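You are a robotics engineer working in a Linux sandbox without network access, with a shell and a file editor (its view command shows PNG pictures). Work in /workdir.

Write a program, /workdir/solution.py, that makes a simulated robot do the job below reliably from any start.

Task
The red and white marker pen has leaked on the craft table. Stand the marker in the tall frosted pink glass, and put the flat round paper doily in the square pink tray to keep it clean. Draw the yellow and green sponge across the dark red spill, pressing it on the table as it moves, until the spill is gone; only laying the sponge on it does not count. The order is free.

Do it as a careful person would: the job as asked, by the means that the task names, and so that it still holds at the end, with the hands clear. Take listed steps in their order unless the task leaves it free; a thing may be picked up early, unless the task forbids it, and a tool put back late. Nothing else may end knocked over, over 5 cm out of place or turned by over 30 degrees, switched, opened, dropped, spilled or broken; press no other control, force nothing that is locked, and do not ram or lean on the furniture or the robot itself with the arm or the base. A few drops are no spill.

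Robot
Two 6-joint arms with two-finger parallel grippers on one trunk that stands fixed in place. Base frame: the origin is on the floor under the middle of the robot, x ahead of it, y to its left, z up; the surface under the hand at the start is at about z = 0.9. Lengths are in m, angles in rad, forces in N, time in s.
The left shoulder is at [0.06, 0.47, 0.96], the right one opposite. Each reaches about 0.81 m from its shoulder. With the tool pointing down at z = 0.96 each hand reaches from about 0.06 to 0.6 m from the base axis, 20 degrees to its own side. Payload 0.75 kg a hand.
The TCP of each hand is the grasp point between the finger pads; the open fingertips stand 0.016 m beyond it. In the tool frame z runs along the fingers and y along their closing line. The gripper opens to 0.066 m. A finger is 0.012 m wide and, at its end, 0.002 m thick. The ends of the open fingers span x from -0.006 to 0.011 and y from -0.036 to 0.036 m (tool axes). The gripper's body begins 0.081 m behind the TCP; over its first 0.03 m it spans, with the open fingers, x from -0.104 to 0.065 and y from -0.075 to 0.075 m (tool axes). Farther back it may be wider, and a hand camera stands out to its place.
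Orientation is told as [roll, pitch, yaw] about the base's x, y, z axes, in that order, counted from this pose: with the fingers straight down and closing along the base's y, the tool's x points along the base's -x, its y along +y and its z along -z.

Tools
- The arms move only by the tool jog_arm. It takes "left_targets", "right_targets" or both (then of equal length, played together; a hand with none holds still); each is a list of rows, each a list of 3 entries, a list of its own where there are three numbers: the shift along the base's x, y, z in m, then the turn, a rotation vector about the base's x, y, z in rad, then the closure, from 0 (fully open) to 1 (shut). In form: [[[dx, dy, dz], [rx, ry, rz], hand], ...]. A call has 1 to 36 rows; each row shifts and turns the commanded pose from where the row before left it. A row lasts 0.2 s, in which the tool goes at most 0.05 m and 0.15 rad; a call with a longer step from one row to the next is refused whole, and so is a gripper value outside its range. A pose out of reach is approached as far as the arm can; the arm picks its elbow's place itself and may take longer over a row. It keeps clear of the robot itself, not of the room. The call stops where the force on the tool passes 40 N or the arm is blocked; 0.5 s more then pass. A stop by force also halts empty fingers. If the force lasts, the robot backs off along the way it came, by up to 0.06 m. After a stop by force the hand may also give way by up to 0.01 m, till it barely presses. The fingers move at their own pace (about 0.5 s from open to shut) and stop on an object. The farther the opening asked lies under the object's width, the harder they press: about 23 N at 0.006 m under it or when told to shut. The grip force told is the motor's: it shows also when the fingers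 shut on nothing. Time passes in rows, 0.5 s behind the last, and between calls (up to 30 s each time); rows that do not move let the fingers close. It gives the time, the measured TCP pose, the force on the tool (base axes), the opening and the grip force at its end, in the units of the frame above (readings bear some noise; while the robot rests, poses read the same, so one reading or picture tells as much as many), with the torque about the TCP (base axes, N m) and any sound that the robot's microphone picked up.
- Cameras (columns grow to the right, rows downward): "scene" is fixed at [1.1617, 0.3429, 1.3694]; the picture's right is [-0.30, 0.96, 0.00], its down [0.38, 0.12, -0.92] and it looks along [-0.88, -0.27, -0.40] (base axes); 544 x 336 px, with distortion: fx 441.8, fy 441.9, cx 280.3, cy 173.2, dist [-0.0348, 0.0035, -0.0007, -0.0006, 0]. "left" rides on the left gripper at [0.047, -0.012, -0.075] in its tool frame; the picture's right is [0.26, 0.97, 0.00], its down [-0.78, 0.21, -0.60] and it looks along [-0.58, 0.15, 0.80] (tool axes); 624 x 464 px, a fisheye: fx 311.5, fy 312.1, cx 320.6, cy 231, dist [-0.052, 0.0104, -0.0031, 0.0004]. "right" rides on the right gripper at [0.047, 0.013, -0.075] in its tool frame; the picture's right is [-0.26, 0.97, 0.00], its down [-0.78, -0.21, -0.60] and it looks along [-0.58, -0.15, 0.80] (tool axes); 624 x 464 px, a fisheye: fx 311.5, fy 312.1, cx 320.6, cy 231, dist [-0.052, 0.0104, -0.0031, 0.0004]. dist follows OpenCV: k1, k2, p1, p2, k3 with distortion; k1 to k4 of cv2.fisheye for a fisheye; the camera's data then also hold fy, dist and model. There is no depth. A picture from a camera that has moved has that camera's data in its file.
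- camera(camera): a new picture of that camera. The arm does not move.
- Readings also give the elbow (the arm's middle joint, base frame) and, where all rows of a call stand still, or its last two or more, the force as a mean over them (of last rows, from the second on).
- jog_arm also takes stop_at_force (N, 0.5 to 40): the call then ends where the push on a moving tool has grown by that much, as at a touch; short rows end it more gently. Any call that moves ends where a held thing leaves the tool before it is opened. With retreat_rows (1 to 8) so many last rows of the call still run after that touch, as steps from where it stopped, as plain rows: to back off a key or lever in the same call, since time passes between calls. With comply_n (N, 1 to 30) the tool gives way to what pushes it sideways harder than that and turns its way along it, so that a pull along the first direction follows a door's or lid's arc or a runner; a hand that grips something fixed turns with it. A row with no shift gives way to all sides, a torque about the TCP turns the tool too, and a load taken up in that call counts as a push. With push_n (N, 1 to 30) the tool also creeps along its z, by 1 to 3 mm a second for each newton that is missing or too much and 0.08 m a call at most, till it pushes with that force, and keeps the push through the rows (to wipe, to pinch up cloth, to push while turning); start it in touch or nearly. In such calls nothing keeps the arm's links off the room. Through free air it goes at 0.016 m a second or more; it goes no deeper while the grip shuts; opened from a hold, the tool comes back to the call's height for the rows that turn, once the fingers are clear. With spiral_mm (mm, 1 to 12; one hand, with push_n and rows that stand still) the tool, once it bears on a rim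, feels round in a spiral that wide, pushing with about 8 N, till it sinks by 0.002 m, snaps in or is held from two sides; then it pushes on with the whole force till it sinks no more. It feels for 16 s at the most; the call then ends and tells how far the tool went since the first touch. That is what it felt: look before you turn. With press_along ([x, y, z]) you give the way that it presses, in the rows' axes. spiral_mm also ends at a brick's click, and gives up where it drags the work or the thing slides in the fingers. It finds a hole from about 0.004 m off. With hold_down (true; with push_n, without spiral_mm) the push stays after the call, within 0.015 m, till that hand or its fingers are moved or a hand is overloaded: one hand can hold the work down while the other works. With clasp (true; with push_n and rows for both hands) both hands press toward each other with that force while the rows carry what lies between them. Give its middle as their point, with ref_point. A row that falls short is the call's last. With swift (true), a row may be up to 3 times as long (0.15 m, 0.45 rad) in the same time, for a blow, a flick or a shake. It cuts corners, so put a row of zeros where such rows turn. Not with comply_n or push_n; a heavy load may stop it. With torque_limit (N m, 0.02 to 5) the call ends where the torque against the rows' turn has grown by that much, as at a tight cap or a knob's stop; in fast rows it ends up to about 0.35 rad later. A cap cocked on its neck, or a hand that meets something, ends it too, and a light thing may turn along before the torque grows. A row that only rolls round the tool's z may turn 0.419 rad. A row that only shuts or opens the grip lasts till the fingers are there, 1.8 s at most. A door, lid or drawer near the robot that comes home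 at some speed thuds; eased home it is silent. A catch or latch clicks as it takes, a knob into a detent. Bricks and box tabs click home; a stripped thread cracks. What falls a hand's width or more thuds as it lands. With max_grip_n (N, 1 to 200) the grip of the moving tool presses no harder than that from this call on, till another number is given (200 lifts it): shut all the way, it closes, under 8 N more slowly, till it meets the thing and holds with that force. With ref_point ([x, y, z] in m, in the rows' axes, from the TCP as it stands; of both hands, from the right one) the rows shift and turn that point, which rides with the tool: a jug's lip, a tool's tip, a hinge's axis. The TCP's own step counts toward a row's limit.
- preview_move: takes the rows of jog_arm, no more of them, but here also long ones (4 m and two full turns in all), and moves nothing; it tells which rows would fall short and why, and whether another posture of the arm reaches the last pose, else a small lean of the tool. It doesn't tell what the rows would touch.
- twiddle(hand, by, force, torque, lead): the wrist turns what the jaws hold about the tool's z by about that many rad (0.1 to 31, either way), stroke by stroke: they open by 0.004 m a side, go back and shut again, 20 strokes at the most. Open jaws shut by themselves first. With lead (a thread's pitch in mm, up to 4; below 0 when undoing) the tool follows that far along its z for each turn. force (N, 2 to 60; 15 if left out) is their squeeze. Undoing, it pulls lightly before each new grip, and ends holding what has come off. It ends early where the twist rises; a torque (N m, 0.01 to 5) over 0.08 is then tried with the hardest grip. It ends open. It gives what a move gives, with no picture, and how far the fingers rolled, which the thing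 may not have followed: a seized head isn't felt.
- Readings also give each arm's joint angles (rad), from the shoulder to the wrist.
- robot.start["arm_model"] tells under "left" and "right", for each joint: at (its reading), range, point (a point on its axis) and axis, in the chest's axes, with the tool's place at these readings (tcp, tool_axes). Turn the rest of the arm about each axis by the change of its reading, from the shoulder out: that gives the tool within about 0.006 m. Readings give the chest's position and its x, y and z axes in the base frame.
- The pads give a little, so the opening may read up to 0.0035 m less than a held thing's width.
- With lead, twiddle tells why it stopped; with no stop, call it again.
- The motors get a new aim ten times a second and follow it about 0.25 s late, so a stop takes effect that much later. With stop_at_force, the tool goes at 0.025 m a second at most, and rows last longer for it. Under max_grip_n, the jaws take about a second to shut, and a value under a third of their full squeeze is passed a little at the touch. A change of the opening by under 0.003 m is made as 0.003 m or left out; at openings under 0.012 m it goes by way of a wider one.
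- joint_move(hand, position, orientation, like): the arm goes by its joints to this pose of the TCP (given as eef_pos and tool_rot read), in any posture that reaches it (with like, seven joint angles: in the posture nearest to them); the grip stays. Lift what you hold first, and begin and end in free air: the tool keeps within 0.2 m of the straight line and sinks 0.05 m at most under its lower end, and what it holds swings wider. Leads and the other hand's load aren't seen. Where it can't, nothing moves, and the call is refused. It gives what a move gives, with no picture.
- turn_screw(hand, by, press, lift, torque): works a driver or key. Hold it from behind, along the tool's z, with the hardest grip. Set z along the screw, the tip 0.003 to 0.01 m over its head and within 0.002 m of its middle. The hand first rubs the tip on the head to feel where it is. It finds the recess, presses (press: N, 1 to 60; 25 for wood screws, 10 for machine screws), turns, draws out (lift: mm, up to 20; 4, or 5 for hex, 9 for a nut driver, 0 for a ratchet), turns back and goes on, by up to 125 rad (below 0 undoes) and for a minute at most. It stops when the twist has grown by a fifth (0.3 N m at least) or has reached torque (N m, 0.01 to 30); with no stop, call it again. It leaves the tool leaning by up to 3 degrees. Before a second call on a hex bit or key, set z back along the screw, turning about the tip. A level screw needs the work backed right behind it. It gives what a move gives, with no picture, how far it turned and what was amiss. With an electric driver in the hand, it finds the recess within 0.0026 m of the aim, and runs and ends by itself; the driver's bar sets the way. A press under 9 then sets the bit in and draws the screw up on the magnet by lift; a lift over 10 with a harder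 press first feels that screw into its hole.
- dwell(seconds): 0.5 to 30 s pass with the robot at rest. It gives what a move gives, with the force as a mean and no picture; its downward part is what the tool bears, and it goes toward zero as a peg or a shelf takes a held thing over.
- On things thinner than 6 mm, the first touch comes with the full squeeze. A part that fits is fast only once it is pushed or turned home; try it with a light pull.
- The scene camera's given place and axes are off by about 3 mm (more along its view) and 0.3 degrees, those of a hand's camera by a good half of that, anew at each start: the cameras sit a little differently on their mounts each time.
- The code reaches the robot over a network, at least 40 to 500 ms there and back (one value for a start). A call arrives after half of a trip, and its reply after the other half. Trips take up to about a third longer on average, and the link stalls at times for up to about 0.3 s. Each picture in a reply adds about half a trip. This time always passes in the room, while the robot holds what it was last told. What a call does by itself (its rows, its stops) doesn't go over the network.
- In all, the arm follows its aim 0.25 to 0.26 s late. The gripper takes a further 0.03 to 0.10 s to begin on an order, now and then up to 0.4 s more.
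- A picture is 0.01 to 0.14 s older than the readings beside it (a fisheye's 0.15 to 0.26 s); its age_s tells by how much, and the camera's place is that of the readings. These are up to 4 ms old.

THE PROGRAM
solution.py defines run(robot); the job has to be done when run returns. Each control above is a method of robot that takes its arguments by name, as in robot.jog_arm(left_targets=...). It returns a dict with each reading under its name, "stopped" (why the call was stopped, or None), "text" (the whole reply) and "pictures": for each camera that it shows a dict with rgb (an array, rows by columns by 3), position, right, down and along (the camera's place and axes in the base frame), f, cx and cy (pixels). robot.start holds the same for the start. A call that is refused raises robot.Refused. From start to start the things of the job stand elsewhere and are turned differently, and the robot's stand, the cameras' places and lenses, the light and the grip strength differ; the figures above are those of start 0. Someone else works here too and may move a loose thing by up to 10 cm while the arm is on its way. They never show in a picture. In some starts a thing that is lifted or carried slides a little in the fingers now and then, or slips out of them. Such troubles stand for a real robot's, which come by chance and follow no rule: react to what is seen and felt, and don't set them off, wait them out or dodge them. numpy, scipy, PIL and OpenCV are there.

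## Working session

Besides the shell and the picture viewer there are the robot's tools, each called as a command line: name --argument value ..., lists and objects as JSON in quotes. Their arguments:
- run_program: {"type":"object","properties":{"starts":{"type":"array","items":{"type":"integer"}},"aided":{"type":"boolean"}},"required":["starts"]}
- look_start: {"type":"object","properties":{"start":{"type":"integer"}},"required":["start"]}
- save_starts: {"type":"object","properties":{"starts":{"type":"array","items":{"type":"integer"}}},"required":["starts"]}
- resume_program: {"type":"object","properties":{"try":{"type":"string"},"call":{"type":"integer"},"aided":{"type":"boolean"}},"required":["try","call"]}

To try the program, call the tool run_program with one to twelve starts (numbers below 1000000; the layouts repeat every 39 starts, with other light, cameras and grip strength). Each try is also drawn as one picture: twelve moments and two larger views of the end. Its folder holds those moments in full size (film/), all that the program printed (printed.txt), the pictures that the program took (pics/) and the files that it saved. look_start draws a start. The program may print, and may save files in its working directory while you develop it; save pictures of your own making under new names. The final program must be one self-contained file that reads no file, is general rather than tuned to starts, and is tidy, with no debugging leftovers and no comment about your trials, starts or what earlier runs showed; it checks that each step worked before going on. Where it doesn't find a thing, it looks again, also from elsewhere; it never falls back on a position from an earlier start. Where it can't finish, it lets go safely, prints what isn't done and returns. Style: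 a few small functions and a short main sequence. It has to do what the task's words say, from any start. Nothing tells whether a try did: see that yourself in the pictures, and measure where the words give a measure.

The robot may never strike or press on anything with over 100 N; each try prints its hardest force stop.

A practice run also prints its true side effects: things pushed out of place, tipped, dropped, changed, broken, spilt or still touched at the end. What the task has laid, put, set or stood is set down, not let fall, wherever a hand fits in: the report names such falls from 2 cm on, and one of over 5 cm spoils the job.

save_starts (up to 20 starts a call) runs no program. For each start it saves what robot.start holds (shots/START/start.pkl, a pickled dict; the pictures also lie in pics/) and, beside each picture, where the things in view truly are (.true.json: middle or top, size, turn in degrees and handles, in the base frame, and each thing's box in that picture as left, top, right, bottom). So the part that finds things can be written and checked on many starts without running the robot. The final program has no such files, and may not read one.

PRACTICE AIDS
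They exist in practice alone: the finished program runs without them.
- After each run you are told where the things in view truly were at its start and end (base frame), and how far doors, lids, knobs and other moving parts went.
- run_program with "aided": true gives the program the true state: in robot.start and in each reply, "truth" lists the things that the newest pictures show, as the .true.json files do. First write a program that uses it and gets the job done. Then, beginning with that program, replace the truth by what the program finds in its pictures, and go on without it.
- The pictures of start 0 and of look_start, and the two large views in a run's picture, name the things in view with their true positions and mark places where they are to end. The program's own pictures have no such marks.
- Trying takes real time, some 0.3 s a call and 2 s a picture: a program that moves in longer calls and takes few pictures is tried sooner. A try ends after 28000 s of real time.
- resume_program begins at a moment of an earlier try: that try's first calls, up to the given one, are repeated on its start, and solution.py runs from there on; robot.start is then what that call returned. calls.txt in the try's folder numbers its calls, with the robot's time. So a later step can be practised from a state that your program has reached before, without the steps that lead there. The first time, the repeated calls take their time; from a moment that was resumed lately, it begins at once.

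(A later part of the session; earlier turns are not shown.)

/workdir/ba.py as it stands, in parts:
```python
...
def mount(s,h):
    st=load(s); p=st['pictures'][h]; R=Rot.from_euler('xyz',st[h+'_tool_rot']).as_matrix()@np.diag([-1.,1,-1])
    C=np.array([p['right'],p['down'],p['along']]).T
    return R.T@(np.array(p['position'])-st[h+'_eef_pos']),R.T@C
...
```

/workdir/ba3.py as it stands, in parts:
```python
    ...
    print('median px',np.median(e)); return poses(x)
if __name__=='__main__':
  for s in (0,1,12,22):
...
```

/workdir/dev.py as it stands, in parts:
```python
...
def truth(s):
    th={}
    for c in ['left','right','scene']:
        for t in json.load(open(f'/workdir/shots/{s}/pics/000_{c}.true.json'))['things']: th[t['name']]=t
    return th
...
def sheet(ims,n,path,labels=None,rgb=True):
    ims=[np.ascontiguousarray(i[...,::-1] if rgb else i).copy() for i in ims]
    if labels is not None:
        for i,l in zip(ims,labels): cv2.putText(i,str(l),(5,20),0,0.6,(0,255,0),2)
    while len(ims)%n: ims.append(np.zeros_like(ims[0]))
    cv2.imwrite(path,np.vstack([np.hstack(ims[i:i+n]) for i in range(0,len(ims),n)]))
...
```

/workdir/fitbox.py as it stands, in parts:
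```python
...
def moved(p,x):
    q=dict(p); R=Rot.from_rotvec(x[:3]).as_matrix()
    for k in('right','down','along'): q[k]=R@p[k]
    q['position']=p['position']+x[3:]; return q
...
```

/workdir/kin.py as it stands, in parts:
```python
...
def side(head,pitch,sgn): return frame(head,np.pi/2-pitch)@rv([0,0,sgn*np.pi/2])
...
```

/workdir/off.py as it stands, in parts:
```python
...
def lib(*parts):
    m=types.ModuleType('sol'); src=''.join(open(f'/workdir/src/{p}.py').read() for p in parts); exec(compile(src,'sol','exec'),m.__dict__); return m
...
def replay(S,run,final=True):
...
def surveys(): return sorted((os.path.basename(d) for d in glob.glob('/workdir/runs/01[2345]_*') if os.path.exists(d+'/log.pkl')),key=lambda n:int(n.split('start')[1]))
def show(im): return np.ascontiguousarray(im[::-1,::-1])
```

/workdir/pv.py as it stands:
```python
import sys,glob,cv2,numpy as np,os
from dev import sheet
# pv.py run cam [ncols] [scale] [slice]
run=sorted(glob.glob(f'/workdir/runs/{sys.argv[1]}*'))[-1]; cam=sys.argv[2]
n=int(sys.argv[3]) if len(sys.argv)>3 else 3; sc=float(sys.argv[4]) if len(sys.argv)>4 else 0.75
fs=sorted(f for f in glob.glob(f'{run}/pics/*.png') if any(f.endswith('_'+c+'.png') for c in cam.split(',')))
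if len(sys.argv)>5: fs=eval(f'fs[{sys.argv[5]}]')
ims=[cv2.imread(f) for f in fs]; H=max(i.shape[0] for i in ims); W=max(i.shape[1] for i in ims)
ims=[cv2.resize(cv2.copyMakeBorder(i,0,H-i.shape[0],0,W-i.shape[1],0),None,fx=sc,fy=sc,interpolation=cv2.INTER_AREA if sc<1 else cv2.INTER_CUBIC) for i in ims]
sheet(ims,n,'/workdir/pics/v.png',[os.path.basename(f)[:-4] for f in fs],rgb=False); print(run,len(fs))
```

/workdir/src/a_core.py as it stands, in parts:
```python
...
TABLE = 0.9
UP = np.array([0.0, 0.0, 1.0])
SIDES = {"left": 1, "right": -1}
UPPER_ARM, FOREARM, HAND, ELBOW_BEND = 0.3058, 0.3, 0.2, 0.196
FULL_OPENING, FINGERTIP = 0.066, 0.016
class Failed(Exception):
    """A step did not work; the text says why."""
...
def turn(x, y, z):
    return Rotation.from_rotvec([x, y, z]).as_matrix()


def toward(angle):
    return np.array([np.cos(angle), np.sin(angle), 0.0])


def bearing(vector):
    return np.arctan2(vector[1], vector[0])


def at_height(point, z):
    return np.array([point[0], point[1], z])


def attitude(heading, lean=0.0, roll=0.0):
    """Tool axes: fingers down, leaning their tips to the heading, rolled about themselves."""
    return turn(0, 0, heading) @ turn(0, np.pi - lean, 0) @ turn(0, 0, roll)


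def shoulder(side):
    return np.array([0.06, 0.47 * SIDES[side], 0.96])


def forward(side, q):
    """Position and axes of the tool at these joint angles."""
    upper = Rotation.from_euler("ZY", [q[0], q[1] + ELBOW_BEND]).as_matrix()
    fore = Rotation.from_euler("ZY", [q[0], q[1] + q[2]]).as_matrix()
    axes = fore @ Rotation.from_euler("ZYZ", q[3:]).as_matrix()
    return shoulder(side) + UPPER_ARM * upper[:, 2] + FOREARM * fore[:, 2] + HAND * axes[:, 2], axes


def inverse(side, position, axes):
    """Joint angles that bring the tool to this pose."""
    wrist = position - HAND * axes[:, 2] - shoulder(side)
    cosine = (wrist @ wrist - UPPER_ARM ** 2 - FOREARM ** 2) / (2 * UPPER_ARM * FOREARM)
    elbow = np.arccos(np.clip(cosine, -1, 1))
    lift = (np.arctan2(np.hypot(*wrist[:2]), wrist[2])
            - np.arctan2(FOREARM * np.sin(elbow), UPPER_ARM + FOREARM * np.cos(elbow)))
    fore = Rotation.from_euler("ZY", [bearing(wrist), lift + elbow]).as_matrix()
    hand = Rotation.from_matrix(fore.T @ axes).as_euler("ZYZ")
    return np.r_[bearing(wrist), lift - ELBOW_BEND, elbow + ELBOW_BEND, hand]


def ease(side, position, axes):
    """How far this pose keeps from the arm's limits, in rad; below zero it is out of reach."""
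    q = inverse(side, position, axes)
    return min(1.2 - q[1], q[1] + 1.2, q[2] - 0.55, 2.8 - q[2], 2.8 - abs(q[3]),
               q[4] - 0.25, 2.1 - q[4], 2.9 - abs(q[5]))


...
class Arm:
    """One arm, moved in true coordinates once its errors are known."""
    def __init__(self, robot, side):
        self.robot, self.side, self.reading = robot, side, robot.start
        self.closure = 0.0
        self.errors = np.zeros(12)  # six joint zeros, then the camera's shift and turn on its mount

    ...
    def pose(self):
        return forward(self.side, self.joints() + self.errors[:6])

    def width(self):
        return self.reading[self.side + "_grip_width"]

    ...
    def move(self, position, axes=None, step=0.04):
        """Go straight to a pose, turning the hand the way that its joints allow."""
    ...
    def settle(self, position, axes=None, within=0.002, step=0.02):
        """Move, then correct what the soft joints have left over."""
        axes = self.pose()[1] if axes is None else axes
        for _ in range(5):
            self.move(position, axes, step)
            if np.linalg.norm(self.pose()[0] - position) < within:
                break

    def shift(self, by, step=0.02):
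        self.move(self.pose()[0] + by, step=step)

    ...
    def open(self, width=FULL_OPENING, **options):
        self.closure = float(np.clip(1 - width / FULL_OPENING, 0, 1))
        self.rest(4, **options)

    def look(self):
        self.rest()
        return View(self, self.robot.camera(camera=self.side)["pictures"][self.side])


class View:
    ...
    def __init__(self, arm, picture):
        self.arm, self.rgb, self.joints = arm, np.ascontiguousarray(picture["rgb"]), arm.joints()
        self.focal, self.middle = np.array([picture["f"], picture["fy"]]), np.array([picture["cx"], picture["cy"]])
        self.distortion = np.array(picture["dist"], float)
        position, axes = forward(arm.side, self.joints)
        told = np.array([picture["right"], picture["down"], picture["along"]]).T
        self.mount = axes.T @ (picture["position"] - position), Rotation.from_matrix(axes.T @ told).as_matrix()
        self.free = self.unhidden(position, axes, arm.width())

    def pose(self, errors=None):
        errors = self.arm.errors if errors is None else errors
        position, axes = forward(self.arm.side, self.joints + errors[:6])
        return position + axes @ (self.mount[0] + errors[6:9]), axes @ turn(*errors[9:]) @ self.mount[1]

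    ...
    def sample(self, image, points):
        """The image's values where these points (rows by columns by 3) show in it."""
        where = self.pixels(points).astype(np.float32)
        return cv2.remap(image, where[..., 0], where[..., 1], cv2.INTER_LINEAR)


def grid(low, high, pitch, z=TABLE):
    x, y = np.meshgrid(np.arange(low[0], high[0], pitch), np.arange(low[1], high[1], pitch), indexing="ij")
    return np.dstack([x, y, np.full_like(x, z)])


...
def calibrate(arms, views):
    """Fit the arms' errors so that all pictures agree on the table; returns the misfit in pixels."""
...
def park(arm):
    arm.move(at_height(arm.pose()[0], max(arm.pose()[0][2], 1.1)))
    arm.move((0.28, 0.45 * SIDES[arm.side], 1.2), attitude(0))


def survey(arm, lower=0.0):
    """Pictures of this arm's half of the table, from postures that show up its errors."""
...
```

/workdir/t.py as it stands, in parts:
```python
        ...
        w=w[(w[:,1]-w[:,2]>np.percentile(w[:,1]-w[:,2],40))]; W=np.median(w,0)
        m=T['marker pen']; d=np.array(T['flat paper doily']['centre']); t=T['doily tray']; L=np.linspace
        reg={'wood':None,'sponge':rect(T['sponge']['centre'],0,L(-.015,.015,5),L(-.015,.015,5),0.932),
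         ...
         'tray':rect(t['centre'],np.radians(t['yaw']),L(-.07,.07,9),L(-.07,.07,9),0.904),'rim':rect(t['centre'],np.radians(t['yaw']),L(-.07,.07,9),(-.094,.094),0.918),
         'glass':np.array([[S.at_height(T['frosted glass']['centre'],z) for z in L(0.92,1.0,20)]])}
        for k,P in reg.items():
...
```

View /workdir/pics/v.png

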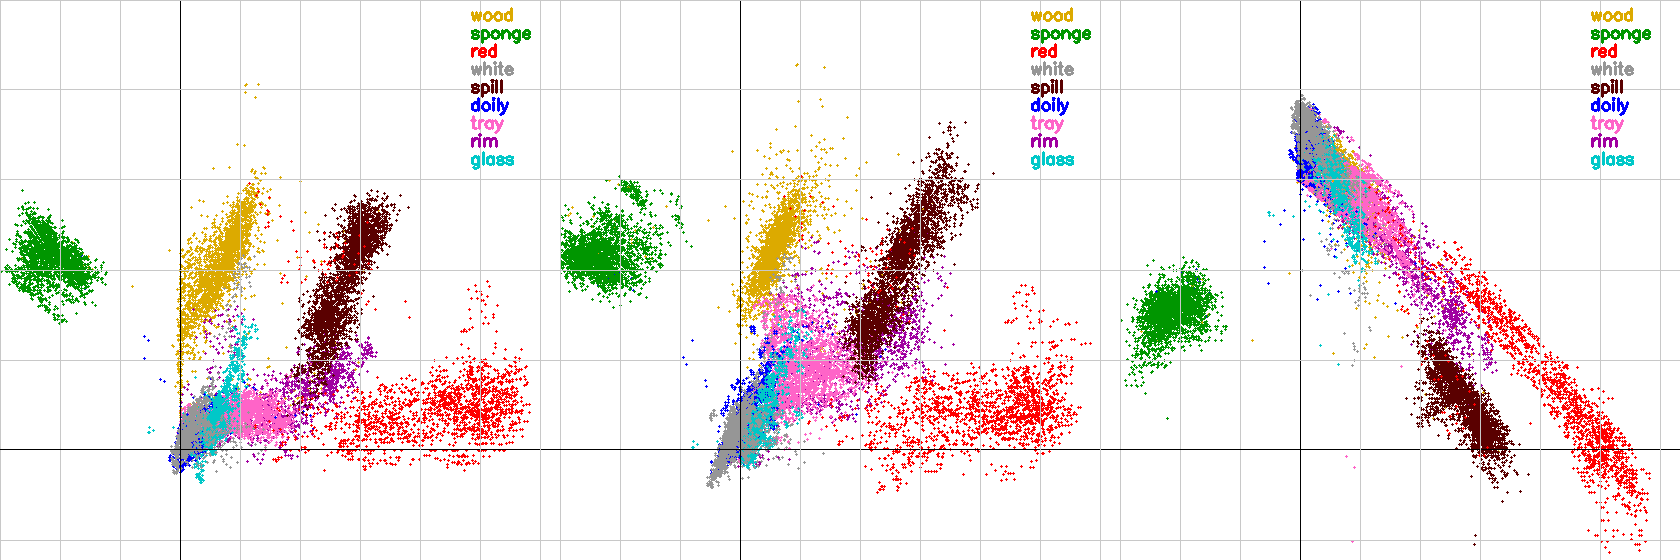

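```bash
cd /workdir; cat > src/b_find.py <<'EOF'


# ---------------------------------------------------------------- finding things

def ramp(value, low, high):
    return np.clip((value - low) / (high - low), 0, 1)


def colours(rgb):
    """How much each pixel belongs to each kind of surface, from 0 to 1."""
    smooth = cv2.GaussianBlur(rgb.astype(np.float32), (0, 0), 0.8) + 5
    red, yellow = np.log(smooth[..., 0] / smooth[..., 1]), np.log(smooth[..., 1] / smooth[..., 2])
    lit = ramp(smooth[..., 0], 80, 120)
    wood = ramp(yellow - red, 0.05, 0.17) * ramp(red, -0.15, -0.05) * lit
    inky = ramp(yellow - 0.5 * red, -0.14, -0.06)
    return {"wood": wood,
            "green": ramp(red, -0.05, -0.25) * ramp(yellow, 0.08, 0.2),
            "red": ramp(red, 0.3, 0.55) * (1 - inky),
            "ink": ramp(red, 0.3, 0.42) * inky * ramp(smooth[..., 1], 150, 120),
            "pink": ramp(red, 0.08, 0.2) * ramp(yellow - red, 0.05, -0.03) * lit,
            "pale": ramp(red, 0.32, 0.2) * ramp(red, -0.15, -0.05) * ramp(yellow - red, 0.17, 0.05) * lit}


def evidence(views, kind, points):
    """Whether the pictures show that kind of surface at these points: 1 yes, -1 no, 0 not seen."""
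    total, weights = 0.0, 0.02
    for view in views:
        if view.colours is None:
            view.colours = colours(view.rgb)
        sight = view.pose()[0] - points
        steep = np.clip(sight[..., 2] / np.linalg.norm(sight, axis=2), 0, 1)
        weight = view.sample(view.free, points) * steep ** 3
        total, weights = total + weight * (2 * view.sample(view.colours[kind], points) - 1), weights + weight
    return total / weights


def line(start, end, count=8):
    return np.linspace(start, end, count)


def ring(radius, count=24):
    return radius * np.array([toward(a)[:2] for a in np.linspace(0, 2 * np.pi, count, endpoint=False)])


def box(half_length, half_width):
    """Points on the straight sides of a rectangle."""
    half = np.concatenate([line((-0.7 * half_length, half_width), (0.7 * half_length, half_width), 6),
                           line((half_length, -0.7 * half_width), (half_length, 0.7 * half_width), 6)])
    return np.concatenate([half, -half])


# What each thing looks like: (kind of surface, height over the table, weight, points in its own axes).
LOOKS = {
    "marker": [("red", 0.009, 1.5, line((0.03, 0), (0.064, 0))), ("pale", 0.009, 1, line((-0.05, 0), (0.018, 0))),
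               ("red", 0.009, 0.3, line((-0.064, 0), (-0.061, 0), 2)),
               ("wood", 0.009, -1, box(0.065, 0.006)), ("wood", 0.009, 1.5, box(0.071, 0.012))],
    "sponge": [("green", 0.029, 1, box(0.042, 0.027)), ("green", 0.029, 0.5, box(0.025, 0.012)),
               ("green", 0.029, -1, box(0.048, 0.033))],
    "tray": [("pink", 0.021, 1, box(0.096, 0.096)), ("wood", 0.021, -0.5, box(0.096, 0.096)),
             ("pink", 0.021, -1, box(0.104, 0.104)), ("wood", 0.004, -0.5, box(0.05, 0.05))],
    "doily": [("pale", 0, 1, ring(0.056, 36)), ("pale", 0, 0.5, ring(0.03)), ("wood", 0, 1.5, ring(0.064, 36))],
    "glass": [part for z, radius in ((0.005, 0.019), (0.04, 0.021), (0.08, 0.024), (0.115, 0.026), (0.115, 0.026))
              for part in (("pale", z, 1, ring(radius - 0.003)), ("pale", z, -0.7, ring(radius + 0.003)))],
}
TURNS = {"marker": 2 * np.pi, "sponge": np.pi, "tray": np.pi / 2, "doily": 0, "glass": 0}
REACH = np.array([0.22, -0.62]), np.array([0.62, 0.56])


class Thing:
    def __init__(self, name, x, y, yaw, fit=1.0):
        self.name, self.place, self.yaw, self.fit = name, np.array([x, y, TABLE]), yaw, fit

    def local(self, points):
        return (np.asarray(points) - self.place) @ turn(0, 0, self.yaw)

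    def gap(self, points):
        """The distance of points from this thing, taken as an upright box with round corners."""
        half_length, half_width, height, corner = SIZES[self.name]
        local = self.local(points)
        beyond = np.abs(local[..., :2]) - (half_length - corner, half_width - corner)
        aside = np.linalg.norm(np.maximum(beyond, 0), axis=-1) + np.minimum(beyond.max(axis=-1), 0) - corner
        above = local[..., 2] - height
        return np.where(above > 0, np.hypot(np.maximum(aside, 0), above), aside)


SIZES = {"marker": (0.068, 0.009, 0.018, 0.005), "sponge": (0.045, 0.03, 0.032, 0.005), "tray": (0.1, 0.1, 0.022, 0.015),
         "doily": (0.06, 0.06, 0.001, 0.06), "glass": (0.026, 0.026, 0.115, 0.026)}


def match(name, views, low=REACH[0], high=REACH[1], covers=()):
    """The pose in this area at which the thing's looks best fit the pictures."""
    pitch, corner, layers = 0.002, np.array(low[:2]) - 0.14, {}
    for kind, z, _, _ in LOOKS[name]:
        if (kind, z) not in layers:
            points = grid(corner, np.array(high[:2]) + 0.14, pitch, TABLE + z)
            layer = evidence(views, kind, points)
            for cover in covers:
                layer[cover.gap(points) < 0.004] = 0
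            layers[kind, z] = cv2.GaussianBlur(layer, (0, 0), 1)

    def scores(spots, yaw):
        total = 0
        for kind, z, weight, points in LOOKS[name]:
            where = (spots[:, None] + points @ turn(0, 0, yaw)[:2, :2].T - corner) / pitch
            total += weight * ndimage.map_coordinates(layers[kind, z], where.T, order=1).mean(axis=0)
        return total / sum(abs(part[2]) for part in LOOKS[name])

    spots, yaws = grid(low, high, 0.005)[..., :2].reshape(-1, 2), np.arange(0, TURNS[name] + 0.01, 0.13)
    for step, yaw_step in ((0.0015, 0.03), (0.0004, 0.008), (0, 0)):
        table = np.array([scores(spots, yaw) for yaw in yaws])
        which, where = np.unravel_index(table.argmax(), table.shape)
        best = Thing(name, *spots[where], yaws[which], table.max())
        spots = spots[where] + step * np.mgrid[-4:5, -4:5].reshape(2, -1).T
        yaws = best.yaw + yaw_step * np.arange(-4, 5) * (TURNS[name] > 0)
    return best
EOF
sed -i 's/        self.free = self.unhidden(position, axes, arm.width())/        self.free, self.colours = self.unhidden(position, axes, arm.width()), None/' src/a_core.py
cat > ev.py <<'EOF'
from off import *
import time
S=lib('a_core','b_find')
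N={'marker':'marker pen','sponge':'sponge','tray':'doily tray','doily':'flat paper doily','glass':'frosted glass'}
def tyaw(t):
    if 'yaw' in t: return np.radians(t['yaw'])
    c=np.array(t['corners']); e=[c[1]-c[0]+c[2]-c[3],c[2]-c[1]+c[3]-c[0]]; e=max(e,key=lambda v:np.linalg.norm(v[:2])); return np.arctan2(e[1],e[0])
def err(th,T):
    t=T[N[th.name]]; d=(th.place-t['centre'])[:2]*1000; per=S.TURNS[th.name]; a=0 if per==0 else np.degrees((th.yaw-tyaw(t)+per/2)%per-per/2)
    return f"{th.name[:3]} {th.fit:.2f} {d[0]:4.0f}{d[1]:4.0f}{a:4.0f} |"
def one(r):
    arms,views=replay(S,r); T=views[-1].truth; out=[]; f={}; t0=time.time()
    for k in ('marker','sponge','tray','glass','doily'):
        f[k]=S.match(k,views,covers=[f['tray'],f['sponge']] if k=='doily' else [f['tray']] if k=='glass' else []); out.append(err(f[k],T))
    return f'{r:12s} '+' '.join(out)+f' {time.time()-t0:.0f}s'
if __name__=='__main__':
    from multiprocessing import Pool
    for l in Pool(2).imap(one,surveys()): print(l,flush=True)
EOF
OMP_NUM_THREADS=1 python3 ev.py
```

```text
012_start0   mar 0.67  -10  -7   1 | spo 0.74   -9  -6  -1 | tra 0.78   -4  -8  -1 | gla 0.41  -11  -6   0 | doi 0.31   -2 -30   0 | 15s
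012_start1   mar 0.67    4  -4   1 | spo 0.76    3  -1   0 | tra 0.80    2  -3   0 | gla 0.41    3   1   0 | doi 0.25    5 -25   0 | 15s
013_start2   mar 0.63    2   1   4 | spo 0.75    0   1  -0 | tra 0.77   -1   2   0 | gla 0.42    0   0   0 | doi 0.26   25  -1   0 | 13s
013_start3   mar 0.77   -0  -2  -1 | spo 0.69   -0  -0   0 | tra 0.79   -0  -2  -1 | gla 0.40   -3   0   0 | doi 0.22   19 -15   0 | 13s
013_start4   mar 0.72   -2  -4  -0 | spo 0.66   -1  -0   0 | tra 0.86    3  -2  -1 | gla 0.42   -3  -1   0 | doi 0.25    3 -25   0 | 12s
013_start5   mar 0.73    3  -3   1 | spo 0.72    1  -0  -0 | tra 0.84    2  -1  -0 | gla 0.41    1   0   0 | doi 0.31   10 -22   0 | 13s
013_start6   mar 0.72    4  -0  -3 | spo 0.72    2  -0  -0 | tra 0.84    1  -2  -0 | gla 0.40    3  -1   0 | doi 0.31  -10 -20   0 | 13s
013_start7   mar 0.68    7   2   2 | spo 0.74    7   2   1 | tra 0.85    1   3   0 | gla 0.44   10   2   0 | doi 0.26   -4-520   0 | 13s
013_start8   mar 0.68   -3  -1  -0 | spo 0.72   -4   0   0 | tra 0.80   -3  -4  -1 | gla 0.33   -6   1   0 | doi 0.26   22  -6   0 | 12s
013_start9   mar 0.68    1   4   0 | spo 0.75   -2   2  -0 | tra 0.79   -7   2   0 | gla 0.43   -0   3   0 | doi 0.26   20  -2   0 | 13s
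013_start10  mar 0.72    0  -0   1 | spo 0.75   -2   2   0 | tra 0.81   -4   1  -0 | gla 0.37   -3   2   0 | doi 0.26    1 -21   0 | 12s
013_start11  mar 0.68    3  -4  -1 | spo 0.76    3  -3  -1 | tra 0.79    4  -7  -1 | gla 0.42    0  -2   0 | doi 0.28   24 -17   0 | 13s
012_start12  mar 0.68    6  -3   1 | spo 0.71    2  -1  -1 | tra 0.67    5  -6   0 | gla 0.40    1  -3   0 | doi 0.25    5 -25   0 | 14s
013_start13  mar 0.71   -0   4  -1 | spo 0.71   -3   4   1 | tra 0.86   -5   3   1 | gla 0.40   -2   6   0 | doi 0.26    1 -20   0 | 14s
013_start14  mar 0.70   -4  -1  -2 | spo 0.70   -4  -0  -0 | tra 0.75   -4  -2   0 | gla 0.40   -3  -1   0 | doi 0.26   20  -6   0 | 14s
012_start22  mar 0.69   -2  -1  -3 | spo 0.71   -2   1   1 | tra 0.79    0  -2  -0 | gla 0.34   -4   1   0 | doi 0.26  -13 -18   0 | 15s
```

```bash
cd /workdir; cat > t.py <<'EOF'
from off import *
S=lib('a_core','b_find'); ims=[]
for r in ('013_start4','013_start3','013_start5'):
    arms,views=replay(S,r); T=views[-1].truth['flat paper doily']; c=np.array(T['centre'])
    G=S.grid(c-0.13,c+0.13,0.0005); v=max(views,key=lambda v:(v.sample(v.free,G[100:-100,100:-100]).mean()-np.linalg.norm(v.pose()[0]-c)))
    im=v.sample(v.rgb,G); 
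    for k in T['corners']: cv2.circle(im,(int((k[1]-c[1]+0.13)/0.0005),int((k[0]-c[0]+0.13)/0.0005)),4,(0,0,255),-1)
    for rad in (0.06,0.085): cv2.circle(im,(260,260),int(rad/0.0005),(0,200,0),1)
    ims.append(show(im))
    print([round(float(S.evidence(views,'wood',(c+np.c_[S.ring(rad,90),np.zeros(90)])[None]).mean()),2) for rad in np.arange(0.066,0.09,0.002)])
sheet(ims,3,'pics/v.png')
EOF
python3 t.py; grep -h "doily" runs/007_start1/printed.txt | head -3; sed -n '/def run/,$p' runs/007_start1/solution.py
```

```text
[-1.0, -1.0, -1.0, -1.0, -1.0, -1.0, -0.98, -0.74, -0.1, 0.58, 0.86, 0.91]
[-0.91, -0.91, -0.92, -0.92, -0.92, -0.92, -0.91, -0.67, -0.12, 0.07, 0.09, 0.09]
[-0.98, -0.98, -0.99, -0.99, -0.99, -0.97, -0.81, -0.47, -0.18, 0.01, 0.03, 0.03]
   doily [0.371, 0.077, 0.9] 0.9 1.0 [[0.419, 0.147, 0.9], [0.301, 0.125, 0.9], [0.323, 0.007, 0.9], [0.441, 0.029, 0.9]]
   doily [0.3, 0.11, 0.9] 0.9 1.0 [[0.348, 0.18, 0.9], [0.23, 0.157, 0.898], [0.253, 0.039, 0.9], [0.371, 0.063, 0.9]]
   doily [0.3, 0.11, 0.9] 0.9 1.0 [[0.348, 0.18, 0.9], [0.23, 0.157, 0.898], [0.253, 0.039, 0.9], [0.371, 0.063, 0.9]]
def run(robot):
    b=B(robot); h='left'
    d=np.array(b.th['flat paper doily']['centre']); edge=d[0]-0.15
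    yaw=np.arctan2(d[1]-0.47,d[0]-0.06)
    R=frame(yaw,0.1); b.g[h]=1
    b.to(h,d+[0,0,0.10],R); b.to(h,d+[0,0,0.04],R); b.to(h,d+[0,0,0.03],R)
    b.shift(h,[0,0,-0.022],step=0.005,hold=1)
    goal=np.array([edge+0.022,0.11,0.9]); b.shift(h,(goal-d)*0.5,step=0.012); info(b); b.shift(h,(goal-d)*0.5,step=0.012)
    b.shift(h,[0,0,0.12],step=0.02,hold=2); d=info(b)
    b.g[h]=0.2
    S=side(-0.2,0.35,1); print(S)
    tips=np.array([edge-0.012,d[1]+0.007,0.905]); tcp=tips-0.016*S[:,2]
    b.to(h,tcp-0.07*S[:,2]+[0,0,0.12],S,hold=2); print(b.last['left_joint angles']); info(b)
    b.to(h,tcp-[0.06,-0.012,-0.005],S,hold=2); b.to(h,tcp-[0.06,-0.012,0],S,hold=2); print(b.last['left_joint angles']); info(b)
    b.to(h,tcp,S,step=0.012,hold=2); info(b)
    b.grip(h,1,4); info(b)
    b.shift(h,[0,0,0.1],step=0.02,hold=2); info(b)
    t=np.array(b.th['doily tray']['centre'])
    S=side(-0.2,0.85,1); fw=np.array([np.cos(-0.2),np.sin(-0.2),0])
    b.to(h,t-0.02*fw+[0,0,0.13],S,hold=2); info(b)
    b.to(h,t-0.03*fw+[0,0,0.07],S,hold=2,step=0.02); info(b)
    b.to(h,t-0.05*fw+[0,0,0.03],S,hold=2,step=0.01); info(b)
    b.grip(h,0.7); info(b)
    b.shift(h,-0.03*fw+[0,0,0.02],step=0.01); b.shift(h,[0,0,0.08],hold=2); info(b)
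```

View /workdir/pics/v.png

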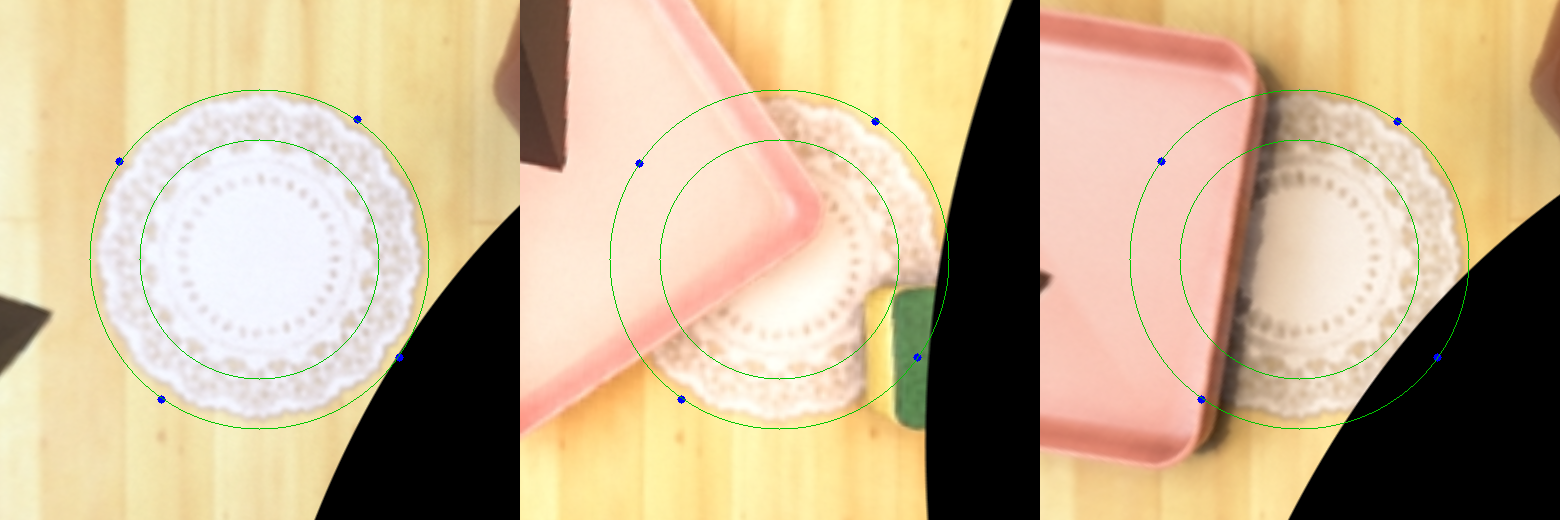

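```bash
cd /workdir; python3 - <<'EOF'
import re
s=open('src/b_find.py').read()
s=s.replace('ring(0.056, 36)','ring(0.077, 36)').replace('ring(0.03))','ring(0.045))').replace('ring(0.064, 36)','ring(0.087, 36)').replace('(0.06, 0.06, 0.001, 0.06)','(0.085, 0.085, 0.001, 0.085)')
open('src/b_find.py','w').write(s)
EOF
OMP_NUM_THREADS=1 python3 ev.py | cut -c1-12,82-; python3 pv.py 010_start0 right 4 0.65 1:9
```

```text
012_start0  1 | gla 0.41  -11  -6   0 | doi 0.59   -5  -5   0 | 14s
012_start1  0 | gla 0.41    3   1   0 | doi 0.90    4   0   0 | 14s
013_start2  0 | gla 0.42    0   0   0 | doi 0.88    1   2   0 | 14s
013_start3  1 | gla 0.40   -3   0   0 | doi 0.44    0   1   0 | 14s
013_start4  1 | gla 0.42   -3  -1   0 | doi 0.91    2   0   0 | 13s
013_start5  0 | gla 0.41    1   0   0 | doi 0.46    3   2   0 | 14s
013_start6  0 | gla 0.40    3  -1   0 | doi 0.61    4   2   0 | 14s
013_start7  0 | gla 0.44   10   2   0 | doi 0.94    5   4   0 | 14s
013_start8  1 | gla 0.33   -6   1   0 | doi 0.76   -2   0   0 | 13s
013_start9  0 | gla 0.43   -0   3   0 | doi 0.91   -3   4   0 | 14s
013_start10 0 | gla 0.37   -3   2   0 | doi 0.85   -1   4   0 | 13s
013_start11 1 | gla 0.42    0  -2   0 | doi 0.74    5  -2   0 | 13s
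012_start12 0 | gla 0.40    1  -3   0 | doi 0.82    5  -1   0 | 13s
013_start13 1 | gla 0.40   -2   6   0 | doi 0.94   -2   5   0 | 13s
013_start14 0 | gla 0.40   -3  -1   0 | doi 0.89   -3   1   0 | 13s
012_start22 0 | gla 0.34   -4   1   0 | doi 0.86    1   1   0 | 13s
/workdir/runs/010_start0 8
```

View /workdir/pics/v.png

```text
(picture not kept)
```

```bash
cd /workdir; cat >> src/b_find.py <<'EOF'


def ink_spots(views, low, high, covers):
    """The points of the table top in this area that are stained."""
    points = grid(low, high, 0.002)
    stained = evidence(views, "ink", points) > 0
    for cover in covers:
        stained &= cover.gap(points) > 0.015
    labels, count = ndimage.label(ndimage.binary_opening(stained))
    return sorted((points[labels == label] for label in range(1, count + 1)), key=len, reverse=True)


def near_edge(views, y):
    """The x at which the table begins."""
    points = grid((0.17, y - 0.25), (0.38, y + 0.25), 0.001)
    wood = ndimage.gaussian_filter1d(evidence(views, "wood", points).mean(axis=1), 2, order=1, mode="nearest")
    return points[wood.argmax(), 0, 0]
EOF
cat > src/c_plan.py <<'EOF'


# ---------------------------------------------------------------- getting about

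SURE = {"marker": 0.5, "sponge": 0.5, "tray": 0.45, "doily": 0.3, "glass": 0.27}
COVERS = {"doily": ("tray", "sponge"), "glass": ("tray",)}


def bulk(arm, position, axes, width):
    """Balls (middles, radii) that fill the arm, its hand and its load at this pose; the fingertips come first."""
    hand = [(0.002, sign * (width / 2 + y), z, radius) for y, z, radius in
            ((0.002, 0.01, 0.008), (0.012, -0.025, 0.016), (0.02, -0.06, 0.024)) for sign in (-1, 1)]
    hand += [(0, -0.055, -0.096, 0.022), (0, 0.055, -0.096, 0.022), (0.042, 0, -0.096, 0.028), (-0.08, 0, -0.1, 0.028),
             (-0.03, 0, -0.105, 0.032), (0, 0, -0.15, 0.045), (0, 0, -HAND, 0.045), *arm.load]
    hand, q = np.array(hand), inverse(arm.side, position, axes)
    elbow = shoulder(arm.side) + UPPER_ARM * (np.sin(q[1] + ELBOW_BEND) * toward(q[0]) + np.cos(q[1] + ELBOW_BEND) * UP)
    forearm = np.linspace(position - HAND * axes[:, 2], elbow, 5)
    return np.concatenate([position + hand[:, :3] @ axes.T, forearm]), np.r_[hand[:, 3], [0.04] * 5]


class Table:
    """The two arms, and what they have seen on the table."""

    def __init__(self, robot):
        self.left, self.right = self.arms = [Arm(robot, side) for side in SIDES]
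        self.things, self.homes, self.spill, self.edge = {}, {}, None, None

    def study(self):
        """Calibrate the arms and find everything."""
        views = []
        for lower in (0.0, 0.03):
            for arm in self.arms:
                park(arm)
            views += [view for arm in self.arms for view in survey(arm, lower)]
            if calibrate(self.arms, views) < 1.0:
                break
        else:
            raise Failed("the arms could not be calibrated")
        for name in ("marker", "sponge", "tray", "glass", "doily"):
            self.things[name] = match(name, views, covers=self.covers(name))
        self.edge = near_edge(views, self.things["doily"].place[1])
        spots = ink_spots(views, (self.edge + 0.02, -0.5), (0.65, 0.5), self.others("glass", "doily"))
        self.spill = spots[0] if spots else None

    def covers(self, name):
        return [self.things[other] for other in COVERS.get(name, ())]

    def others(self, *names):
        return [thing for name, thing in self.things.items() if name not in names]

    def room(self, arm, poses, width, *ignored):
        """The least gap that the arm leaves to the things on the table at these poses."""
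        balls = [bulk(arm, position, axes, width) for position, axes in poses]
        middles, radii = (np.array(part) for part in zip(*balls))
        gaps = [np.min(thing.gap(middles) - radii) for thing in self.others("doily", *ignored)]
        return min(*gaps, np.min((middles[..., 2] - radii)[:, 6:] - TABLE) + 0.02)

    def travel(self, arm, position, axes, *ignored, lowest=1.1):
        """Go up, across as low as there is room for, and down to a pose."""
        start, first = arm.pose()
        turns = np.linspace(inverse(arm.side, start, first), inverse(arm.side, position, axes), 15)
        for z in np.arange(lowest, 1.25, 0.03):
            ends = [at_height(end, max(end[2], z)) for end in (start, position)]
            way = [(spot, forward(arm.side, q)[1]) for spot, q in zip(np.linspace(*ends, 15), turns)]
            if self.room(arm, way, arm.width(), *ignored) > 0.03:
                break
        if ends[0][2] > start[2] + 0.005:
            arm.move(ends[0], first)
        arm.move(ends[1], axes)
        if ends[1][2] > position[2]:
            arm.move(position, axes)

    def lookouts(self, arm, point):
        """Poses from which the hand's camera sees this point past the fingers, each from another side."""
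        radial = bearing(point - shoulder(arm.side))
        for aside in (0.0, 0.9, -0.9):
            poses = []
            for lean, distance in itertools.product(np.arange(-0.2, 0.7, 0.1), (0.3, 0.27, 0.33)):
                axes = attitude(radial + aside, lean)
                poses.append((point - axes @ (0.047 - 0.2 * distance, 0, distance - 0.075), axes))
            poses = [pose for pose in poses if ease(arm.side, *pose) > 0 and pose[0][2] > 1.07]
            yield from poses[:1]

    def refit(self, name, views, reach):
        """Find the thing in these pictures near its last place; None if it doesn't show there."""
        last = self.things[name].place
        thing = match(name, views, last - reach, last + reach, self.covers(name))
        print("   fit", name, len(views), round(thing.fit, 2), thing.place[:2].round(3), round(thing.yaw, 2), dev_truth(name))
        if thing.fit > SURE[name]:
            self.things[name] = thing
            return thing

    def find(self, arm, name, least=1):
        """Look for the thing where it was, from several sides if need be, and then on the whole table."""
        for _ in range(2):
            views = []
            for pose in self.lookouts(arm, self.things[name].place + UP * SIZES[name][2] / 2):
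                self.travel(arm, *pose)
                views.append(arm.look())
                if len(views) >= least and self.refit(name, views, 0.13):
                    return self.things[name]
            park(arm)
            self.things[name] = match(name, [view for each in self.arms for view in survey(each)], covers=self.covers(name))
        raise Failed(f"the {name} was not found")

    def best(self, arm, options, width, *ignored):
        """Of (liking, position, axes, ...) options, the one that is liked, easy to reach and roomy from above."""
        def worth(option):
            liking, position, axes = option[:3]
            way = [(position - back * axes[:, 2] + up * UP, axes) for back, up in ((0, 0), (0.03, 0), (0.06, 0), (0.06, 0.05))]
            slack, room = ease(arm.side, position, axes), self.room(arm, way, width, *ignored)
            return liking + min(slack, 0.25) + 20 * min(room, 0.025) if slack > 0 and room > 0.002 else -np.inf

        choice = max(options, key=worth, default=None)
        if choice is None or worth(choice) == -np.inf:
            raise Failed(f"the {arm.side} hand has no way to get there")
        print("   best", round(worth(choice), 2), choice[1].round(3), choice[2][:, 2].round(2))
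        return choice[1:]

    def approach(self, arm, name, grips, width):
        """Bring the fingers just short of the best of the thing's grips, following it if it has been moved."""
        for _ in range(4):
            thing = self.things[name]
            position, axes, *more = self.best(arm, grips(thing), width, name)
            arm.open(width)
            self.travel(arm, position - 0.06 * axes[:, 2], axes)
            seen = self.refit(name, [arm.look()], 0.03)
            if seen and np.linalg.norm(seen.place - thing.place) < 0.02:
                return self.best(arm, [grip for grip in grips(seen) if np.trace(grip[2].T @ axes) > 2.95], width, name)
            self.find(arm, name)
        raise Failed(f"the {name} was not where it had been seen")
EOF
cat > src/d_steps.py <<'EOF'


# ---------------------------------------------------------------- the marker

PEN_HALF, PEN_GRIP = 0.0675, 0.056


def marker_grips(marker):
    for end, lean in itertools.product((0, 1), (0.25, 0.35, 0.45, 0.55, 0.7)):
        heading = marker.yaw + end * np.pi
        axes = attitude(heading, lean)
        pad = axes @ (0.003, 0, FINGERTIP - 0.008)
        position = marker.place - PEN_GRIP * toward(heading) - pad
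        yield -0.05 * end - 0.4 * abs(lean - 0.45), at_height(position, TABLE + 0.003 - (axes @ (0.011, 0, FINGERTIP))[2]), axes, end


def pen_in_hand(view, pivot, along, cap_held):
    """Where the held pen's free tip is and which way it points, in the tool's axes, by its two red ends."""
    position, axes = view.arm.pose()
    redness = np.maximum(*(colours(view.rgb)[kind] for kind in ("red", "ink")))
    marks = np.arange(-0.0665, 0.085, 0.002)
    lengthwise = -marks if cap_held else marks
    red = ((lengthwise > 0.024) | (lengthwise < -0.059)) & (marks < PEN_HALF)
    weights = np.where(red, 1.0, -0.5)
    fits = []
    for tilt, slide in itertools.product(np.arange(-0.6, 0.6, 0.01), np.arange(-0.012, 0.02, 0.001)):
        way = turn(0, tilt, 0) @ along
        back = np.cross((0, 1, 0), way)
        back *= np.sign(back @ (view.mount[0] - pivot))
        middle = pivot + (PEN_GRIP + slide) * way
        points = middle + marks[:, None] * way + 0.007 * back
        face = middle - PEN_HALF * way - np.array([[0.006], [0.012]]) * back
        seen = 2 * view.sample(redness, (position + np.concatenate([points, face]) @ axes.T)[None])[0] - 1
        fits.append((seen @ np.r_[weights, 4, -4] / (np.abs(weights).sum() + 8), middle + PEN_HALF * way, way, tilt, slide))
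    fit, tip, way, tilt, slide = max(fits, key=lambda entry: entry[0])
    print("   pen", round(fit, 2), round(tilt, 2), round(slide, 3), "tip", (position + axes @ tip).round(3), (axes @ way).round(2), dev_truth("marker"))
    if fit < 0.6:
        raise Failed("the marker is not seen in the hand")
    return tip, way


def upright(heading, way):
    """Tool axes at which a pen that points this way in the hand points straight down."""
    return attitude(heading, np.arctan2(way[2], -way[0]) - np.pi / 2)


def pick_marker(table, arm):
    table.find(arm, "marker")
    position, axes, cap_held = table.approach(arm, "marker", marker_grips, 0.045)
    arm.settle(position - 0.02 * axes[:, 2], axes, within=0.004)
    arm.settle(position, axes, within=0.003, step=0.01)
    arm.open(0)
    if not 0.012 < arm.width() < 0.022:
        raise Failed("the fingers missed the marker")
    position, axes = arm.pose()
    way = axes.T @ toward(table.things["marker"].yaw + cap_held * np.pi)
    way[1] = 0
    pivot = axes.T @ (table.things["marker"].place + 0.009 * UP - position) - PEN_GRIP * way
    pivot[1] = 0
    arm.load = [(*(pivot + reach * way), 0.012) for reach in (0.04, 0.08, 0.115)]
    arm.shift(0.05 * UP)
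    return pivot, way, cap_held


def stand_marker(table):
    arm = table.right
    table.find(arm, "glass", least=2)
    pivot, along, cap_held = pick_marker(table, arm)
    tip, way = pivot + (PEN_GRIP + PEN_HALF) * along, along
    glass = table.things["glass"]
    options = []
    for heading in np.arange(0, 2 * np.pi, 0.2):
        axes = upright(heading, way)
        high, low = (at_height(glass.place, z) - axes @ tip for z in (1.04, 0.915))
        if ease(arm.side, high, axes) > 0.1:
            options.append((min(ease(arm.side, high, axes), 0.4), low, axes, heading))
    load, arm.load = arm.load, []
    _, axes, heading = table.best(arm, options, 0.035, "marker", "glass")
    arm.load = load
    peek = axes @ (0, -0.04 * SIDES[arm.side], 0) - 0.04 * toward(heading)
    table.travel(arm, at_height(glass.place, 1.04) - axes @ tip + peek, axes, "marker", lowest=1.1)
    view = arm.look()
    tip, way = pen_in_hand(view, pivot, along, cap_held)
    table.refit("glass", [view], 0.02)
    table.things["glass"] = glass
    axes = upright(heading, way)
    arm.settle(at_height(glass.place, 1.03) - axes @ tip, axes)
    pen_in_hand(arm.look(), pivot, along, cap_held)
    arm.settle(at_height(glass.place, 0.98) - axes @ tip, axes, within=0.004)
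    arm.settle(at_height(glass.place, 0.915) - axes @ tip, axes, within=0.004)
    arm.look()
    arm.load = []
    arm.open(0.04)
    arm.shift(-0.05 * axes[:, 2] + 0.02 * UP)
    arm.shift(0.06 * UP)
    table.travel(arm, *next(table.lookouts(arm, glass.place + 0.08 * UP)), lowest=1.16)
    arm.look()


# ---------------------------------------------------------------- the spill

def sponge_grips(sponge, leans=(0.0, 0.15, 0.3, 0.45)):
    for end, lean in itertools.product((0, 1), leans):
        axes = attitude(sponge.yaw + end * np.pi, lean)
        yield -0.1 * lean, sponge.place + 0.02 * UP - axes @ (0.003, 0, FINGERTIP - 0.009), axes, lean


def wipe_spill(table):
    arm = table.right if table.spill.mean(axis=0)[1] < 0.02 else table.left
    table.find(arm, "sponge")
    position, axes, lean = table.approach(arm, "sponge", lambda s: sponge_grips(s, (0.35,)), FULL_OPENING)
    arm.settle(position + 0.03 * UP, axes, within=0.0015)
    arm.look()
    arm.settle(position, axes, within=0.003, step=0.01)
    arm.look()
    arm.open(0.045)
    home, home_axes = arm.pose()
    grip = home_axes.T @ (table.things["sponge"].place - home)
    arm.shift(0.04 * UP)
    middle = (table.spill.max(axis=0) + table.spill.min(axis=0)) / 2
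    print("   spill", middle, np.ptp(table.spill, axis=0))
    axes = attitude(bearing(middle - shoulder(arm.side)), lean)
    for lane in (-0.02, 0.02):
        start = middle + (0.06, lane, 0)
        table.travel(arm, start + 0.03 * UP - axes @ grip, axes, "sponge", "marker", lowest=0.96)
        arm.settle(start + 0.005 * UP - axes @ grip, axes, within=0.004)
        arm.shift(-0.015 * UP, step=0.005)
        arm.shift((-0.12, 0, 0), step=0.015)
        arm.shift(0.05 * UP)
        table.travel(arm, *next(table.lookouts(arm, middle)), "sponge", "marker", lowest=0.96)
        arm.look()
    table.travel(arm, home + 0.03 * UP, home_axes, "sponge", "marker", lowest=0.96)
    arm.settle(home, home_axes, within=0.003)
    arm.open()
    arm.shift(0.08 * UP)
EOF
cat > src/x_main.py <<'EOF'


def run(robot):
    table = Table(robot)
    table.study()
    print('edge', table.edge)
    for step in (stand_marker, wipe_spill):
        try:
            step(table)
        except Failed as e:
            print('FAILED', e)
            for arm in table.arms: arm.load = []; arm.open()
        for arm in table.arms: park(arm)
EOF
cat >> src/z_log.py <<'EOF'
def dev_truth(name):
    t = TRUTH.get({'marker': 'marker pen', 'sponge': 'sponge', 'tray': 'doily tray', 'doily': 'flat paper doily', 'glass': 'frosted glass'}[name])
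    return '' if not t else f"true {t['centre']} {t.get('yaw', '')} {t.get('tilt', '')}"
EOF
python3 - <<'EOF'
s=open('/workdir/src/a_core.py').read()
s=s.replace("        self.closure = 0.0\n","        self.closure, self.load = 0.0, []  # the load is a list of balls (x, y, z, radius) in the tool's axes\n")
s=s.replace("elbow = np.arccos(np.clip(cosine, -1, 1))","elbow = np.arccos(np.clip(cosine, -1, 0.96))")
open('/workdir/src/a_core.py','w').write(s)
EOF
cat > mk.sh <<'EOF'
#!/bin/bash
cd /workdir; cat src/a_core.py src/b_find.py src/c_plan.py src/d_steps.py src/${1:-x_main}.py src/z_log.py > solution.py; python3 -c "import solution"
EOF
chmod +x mk.sh; ./mk.sh
```

```text
(no output)
```

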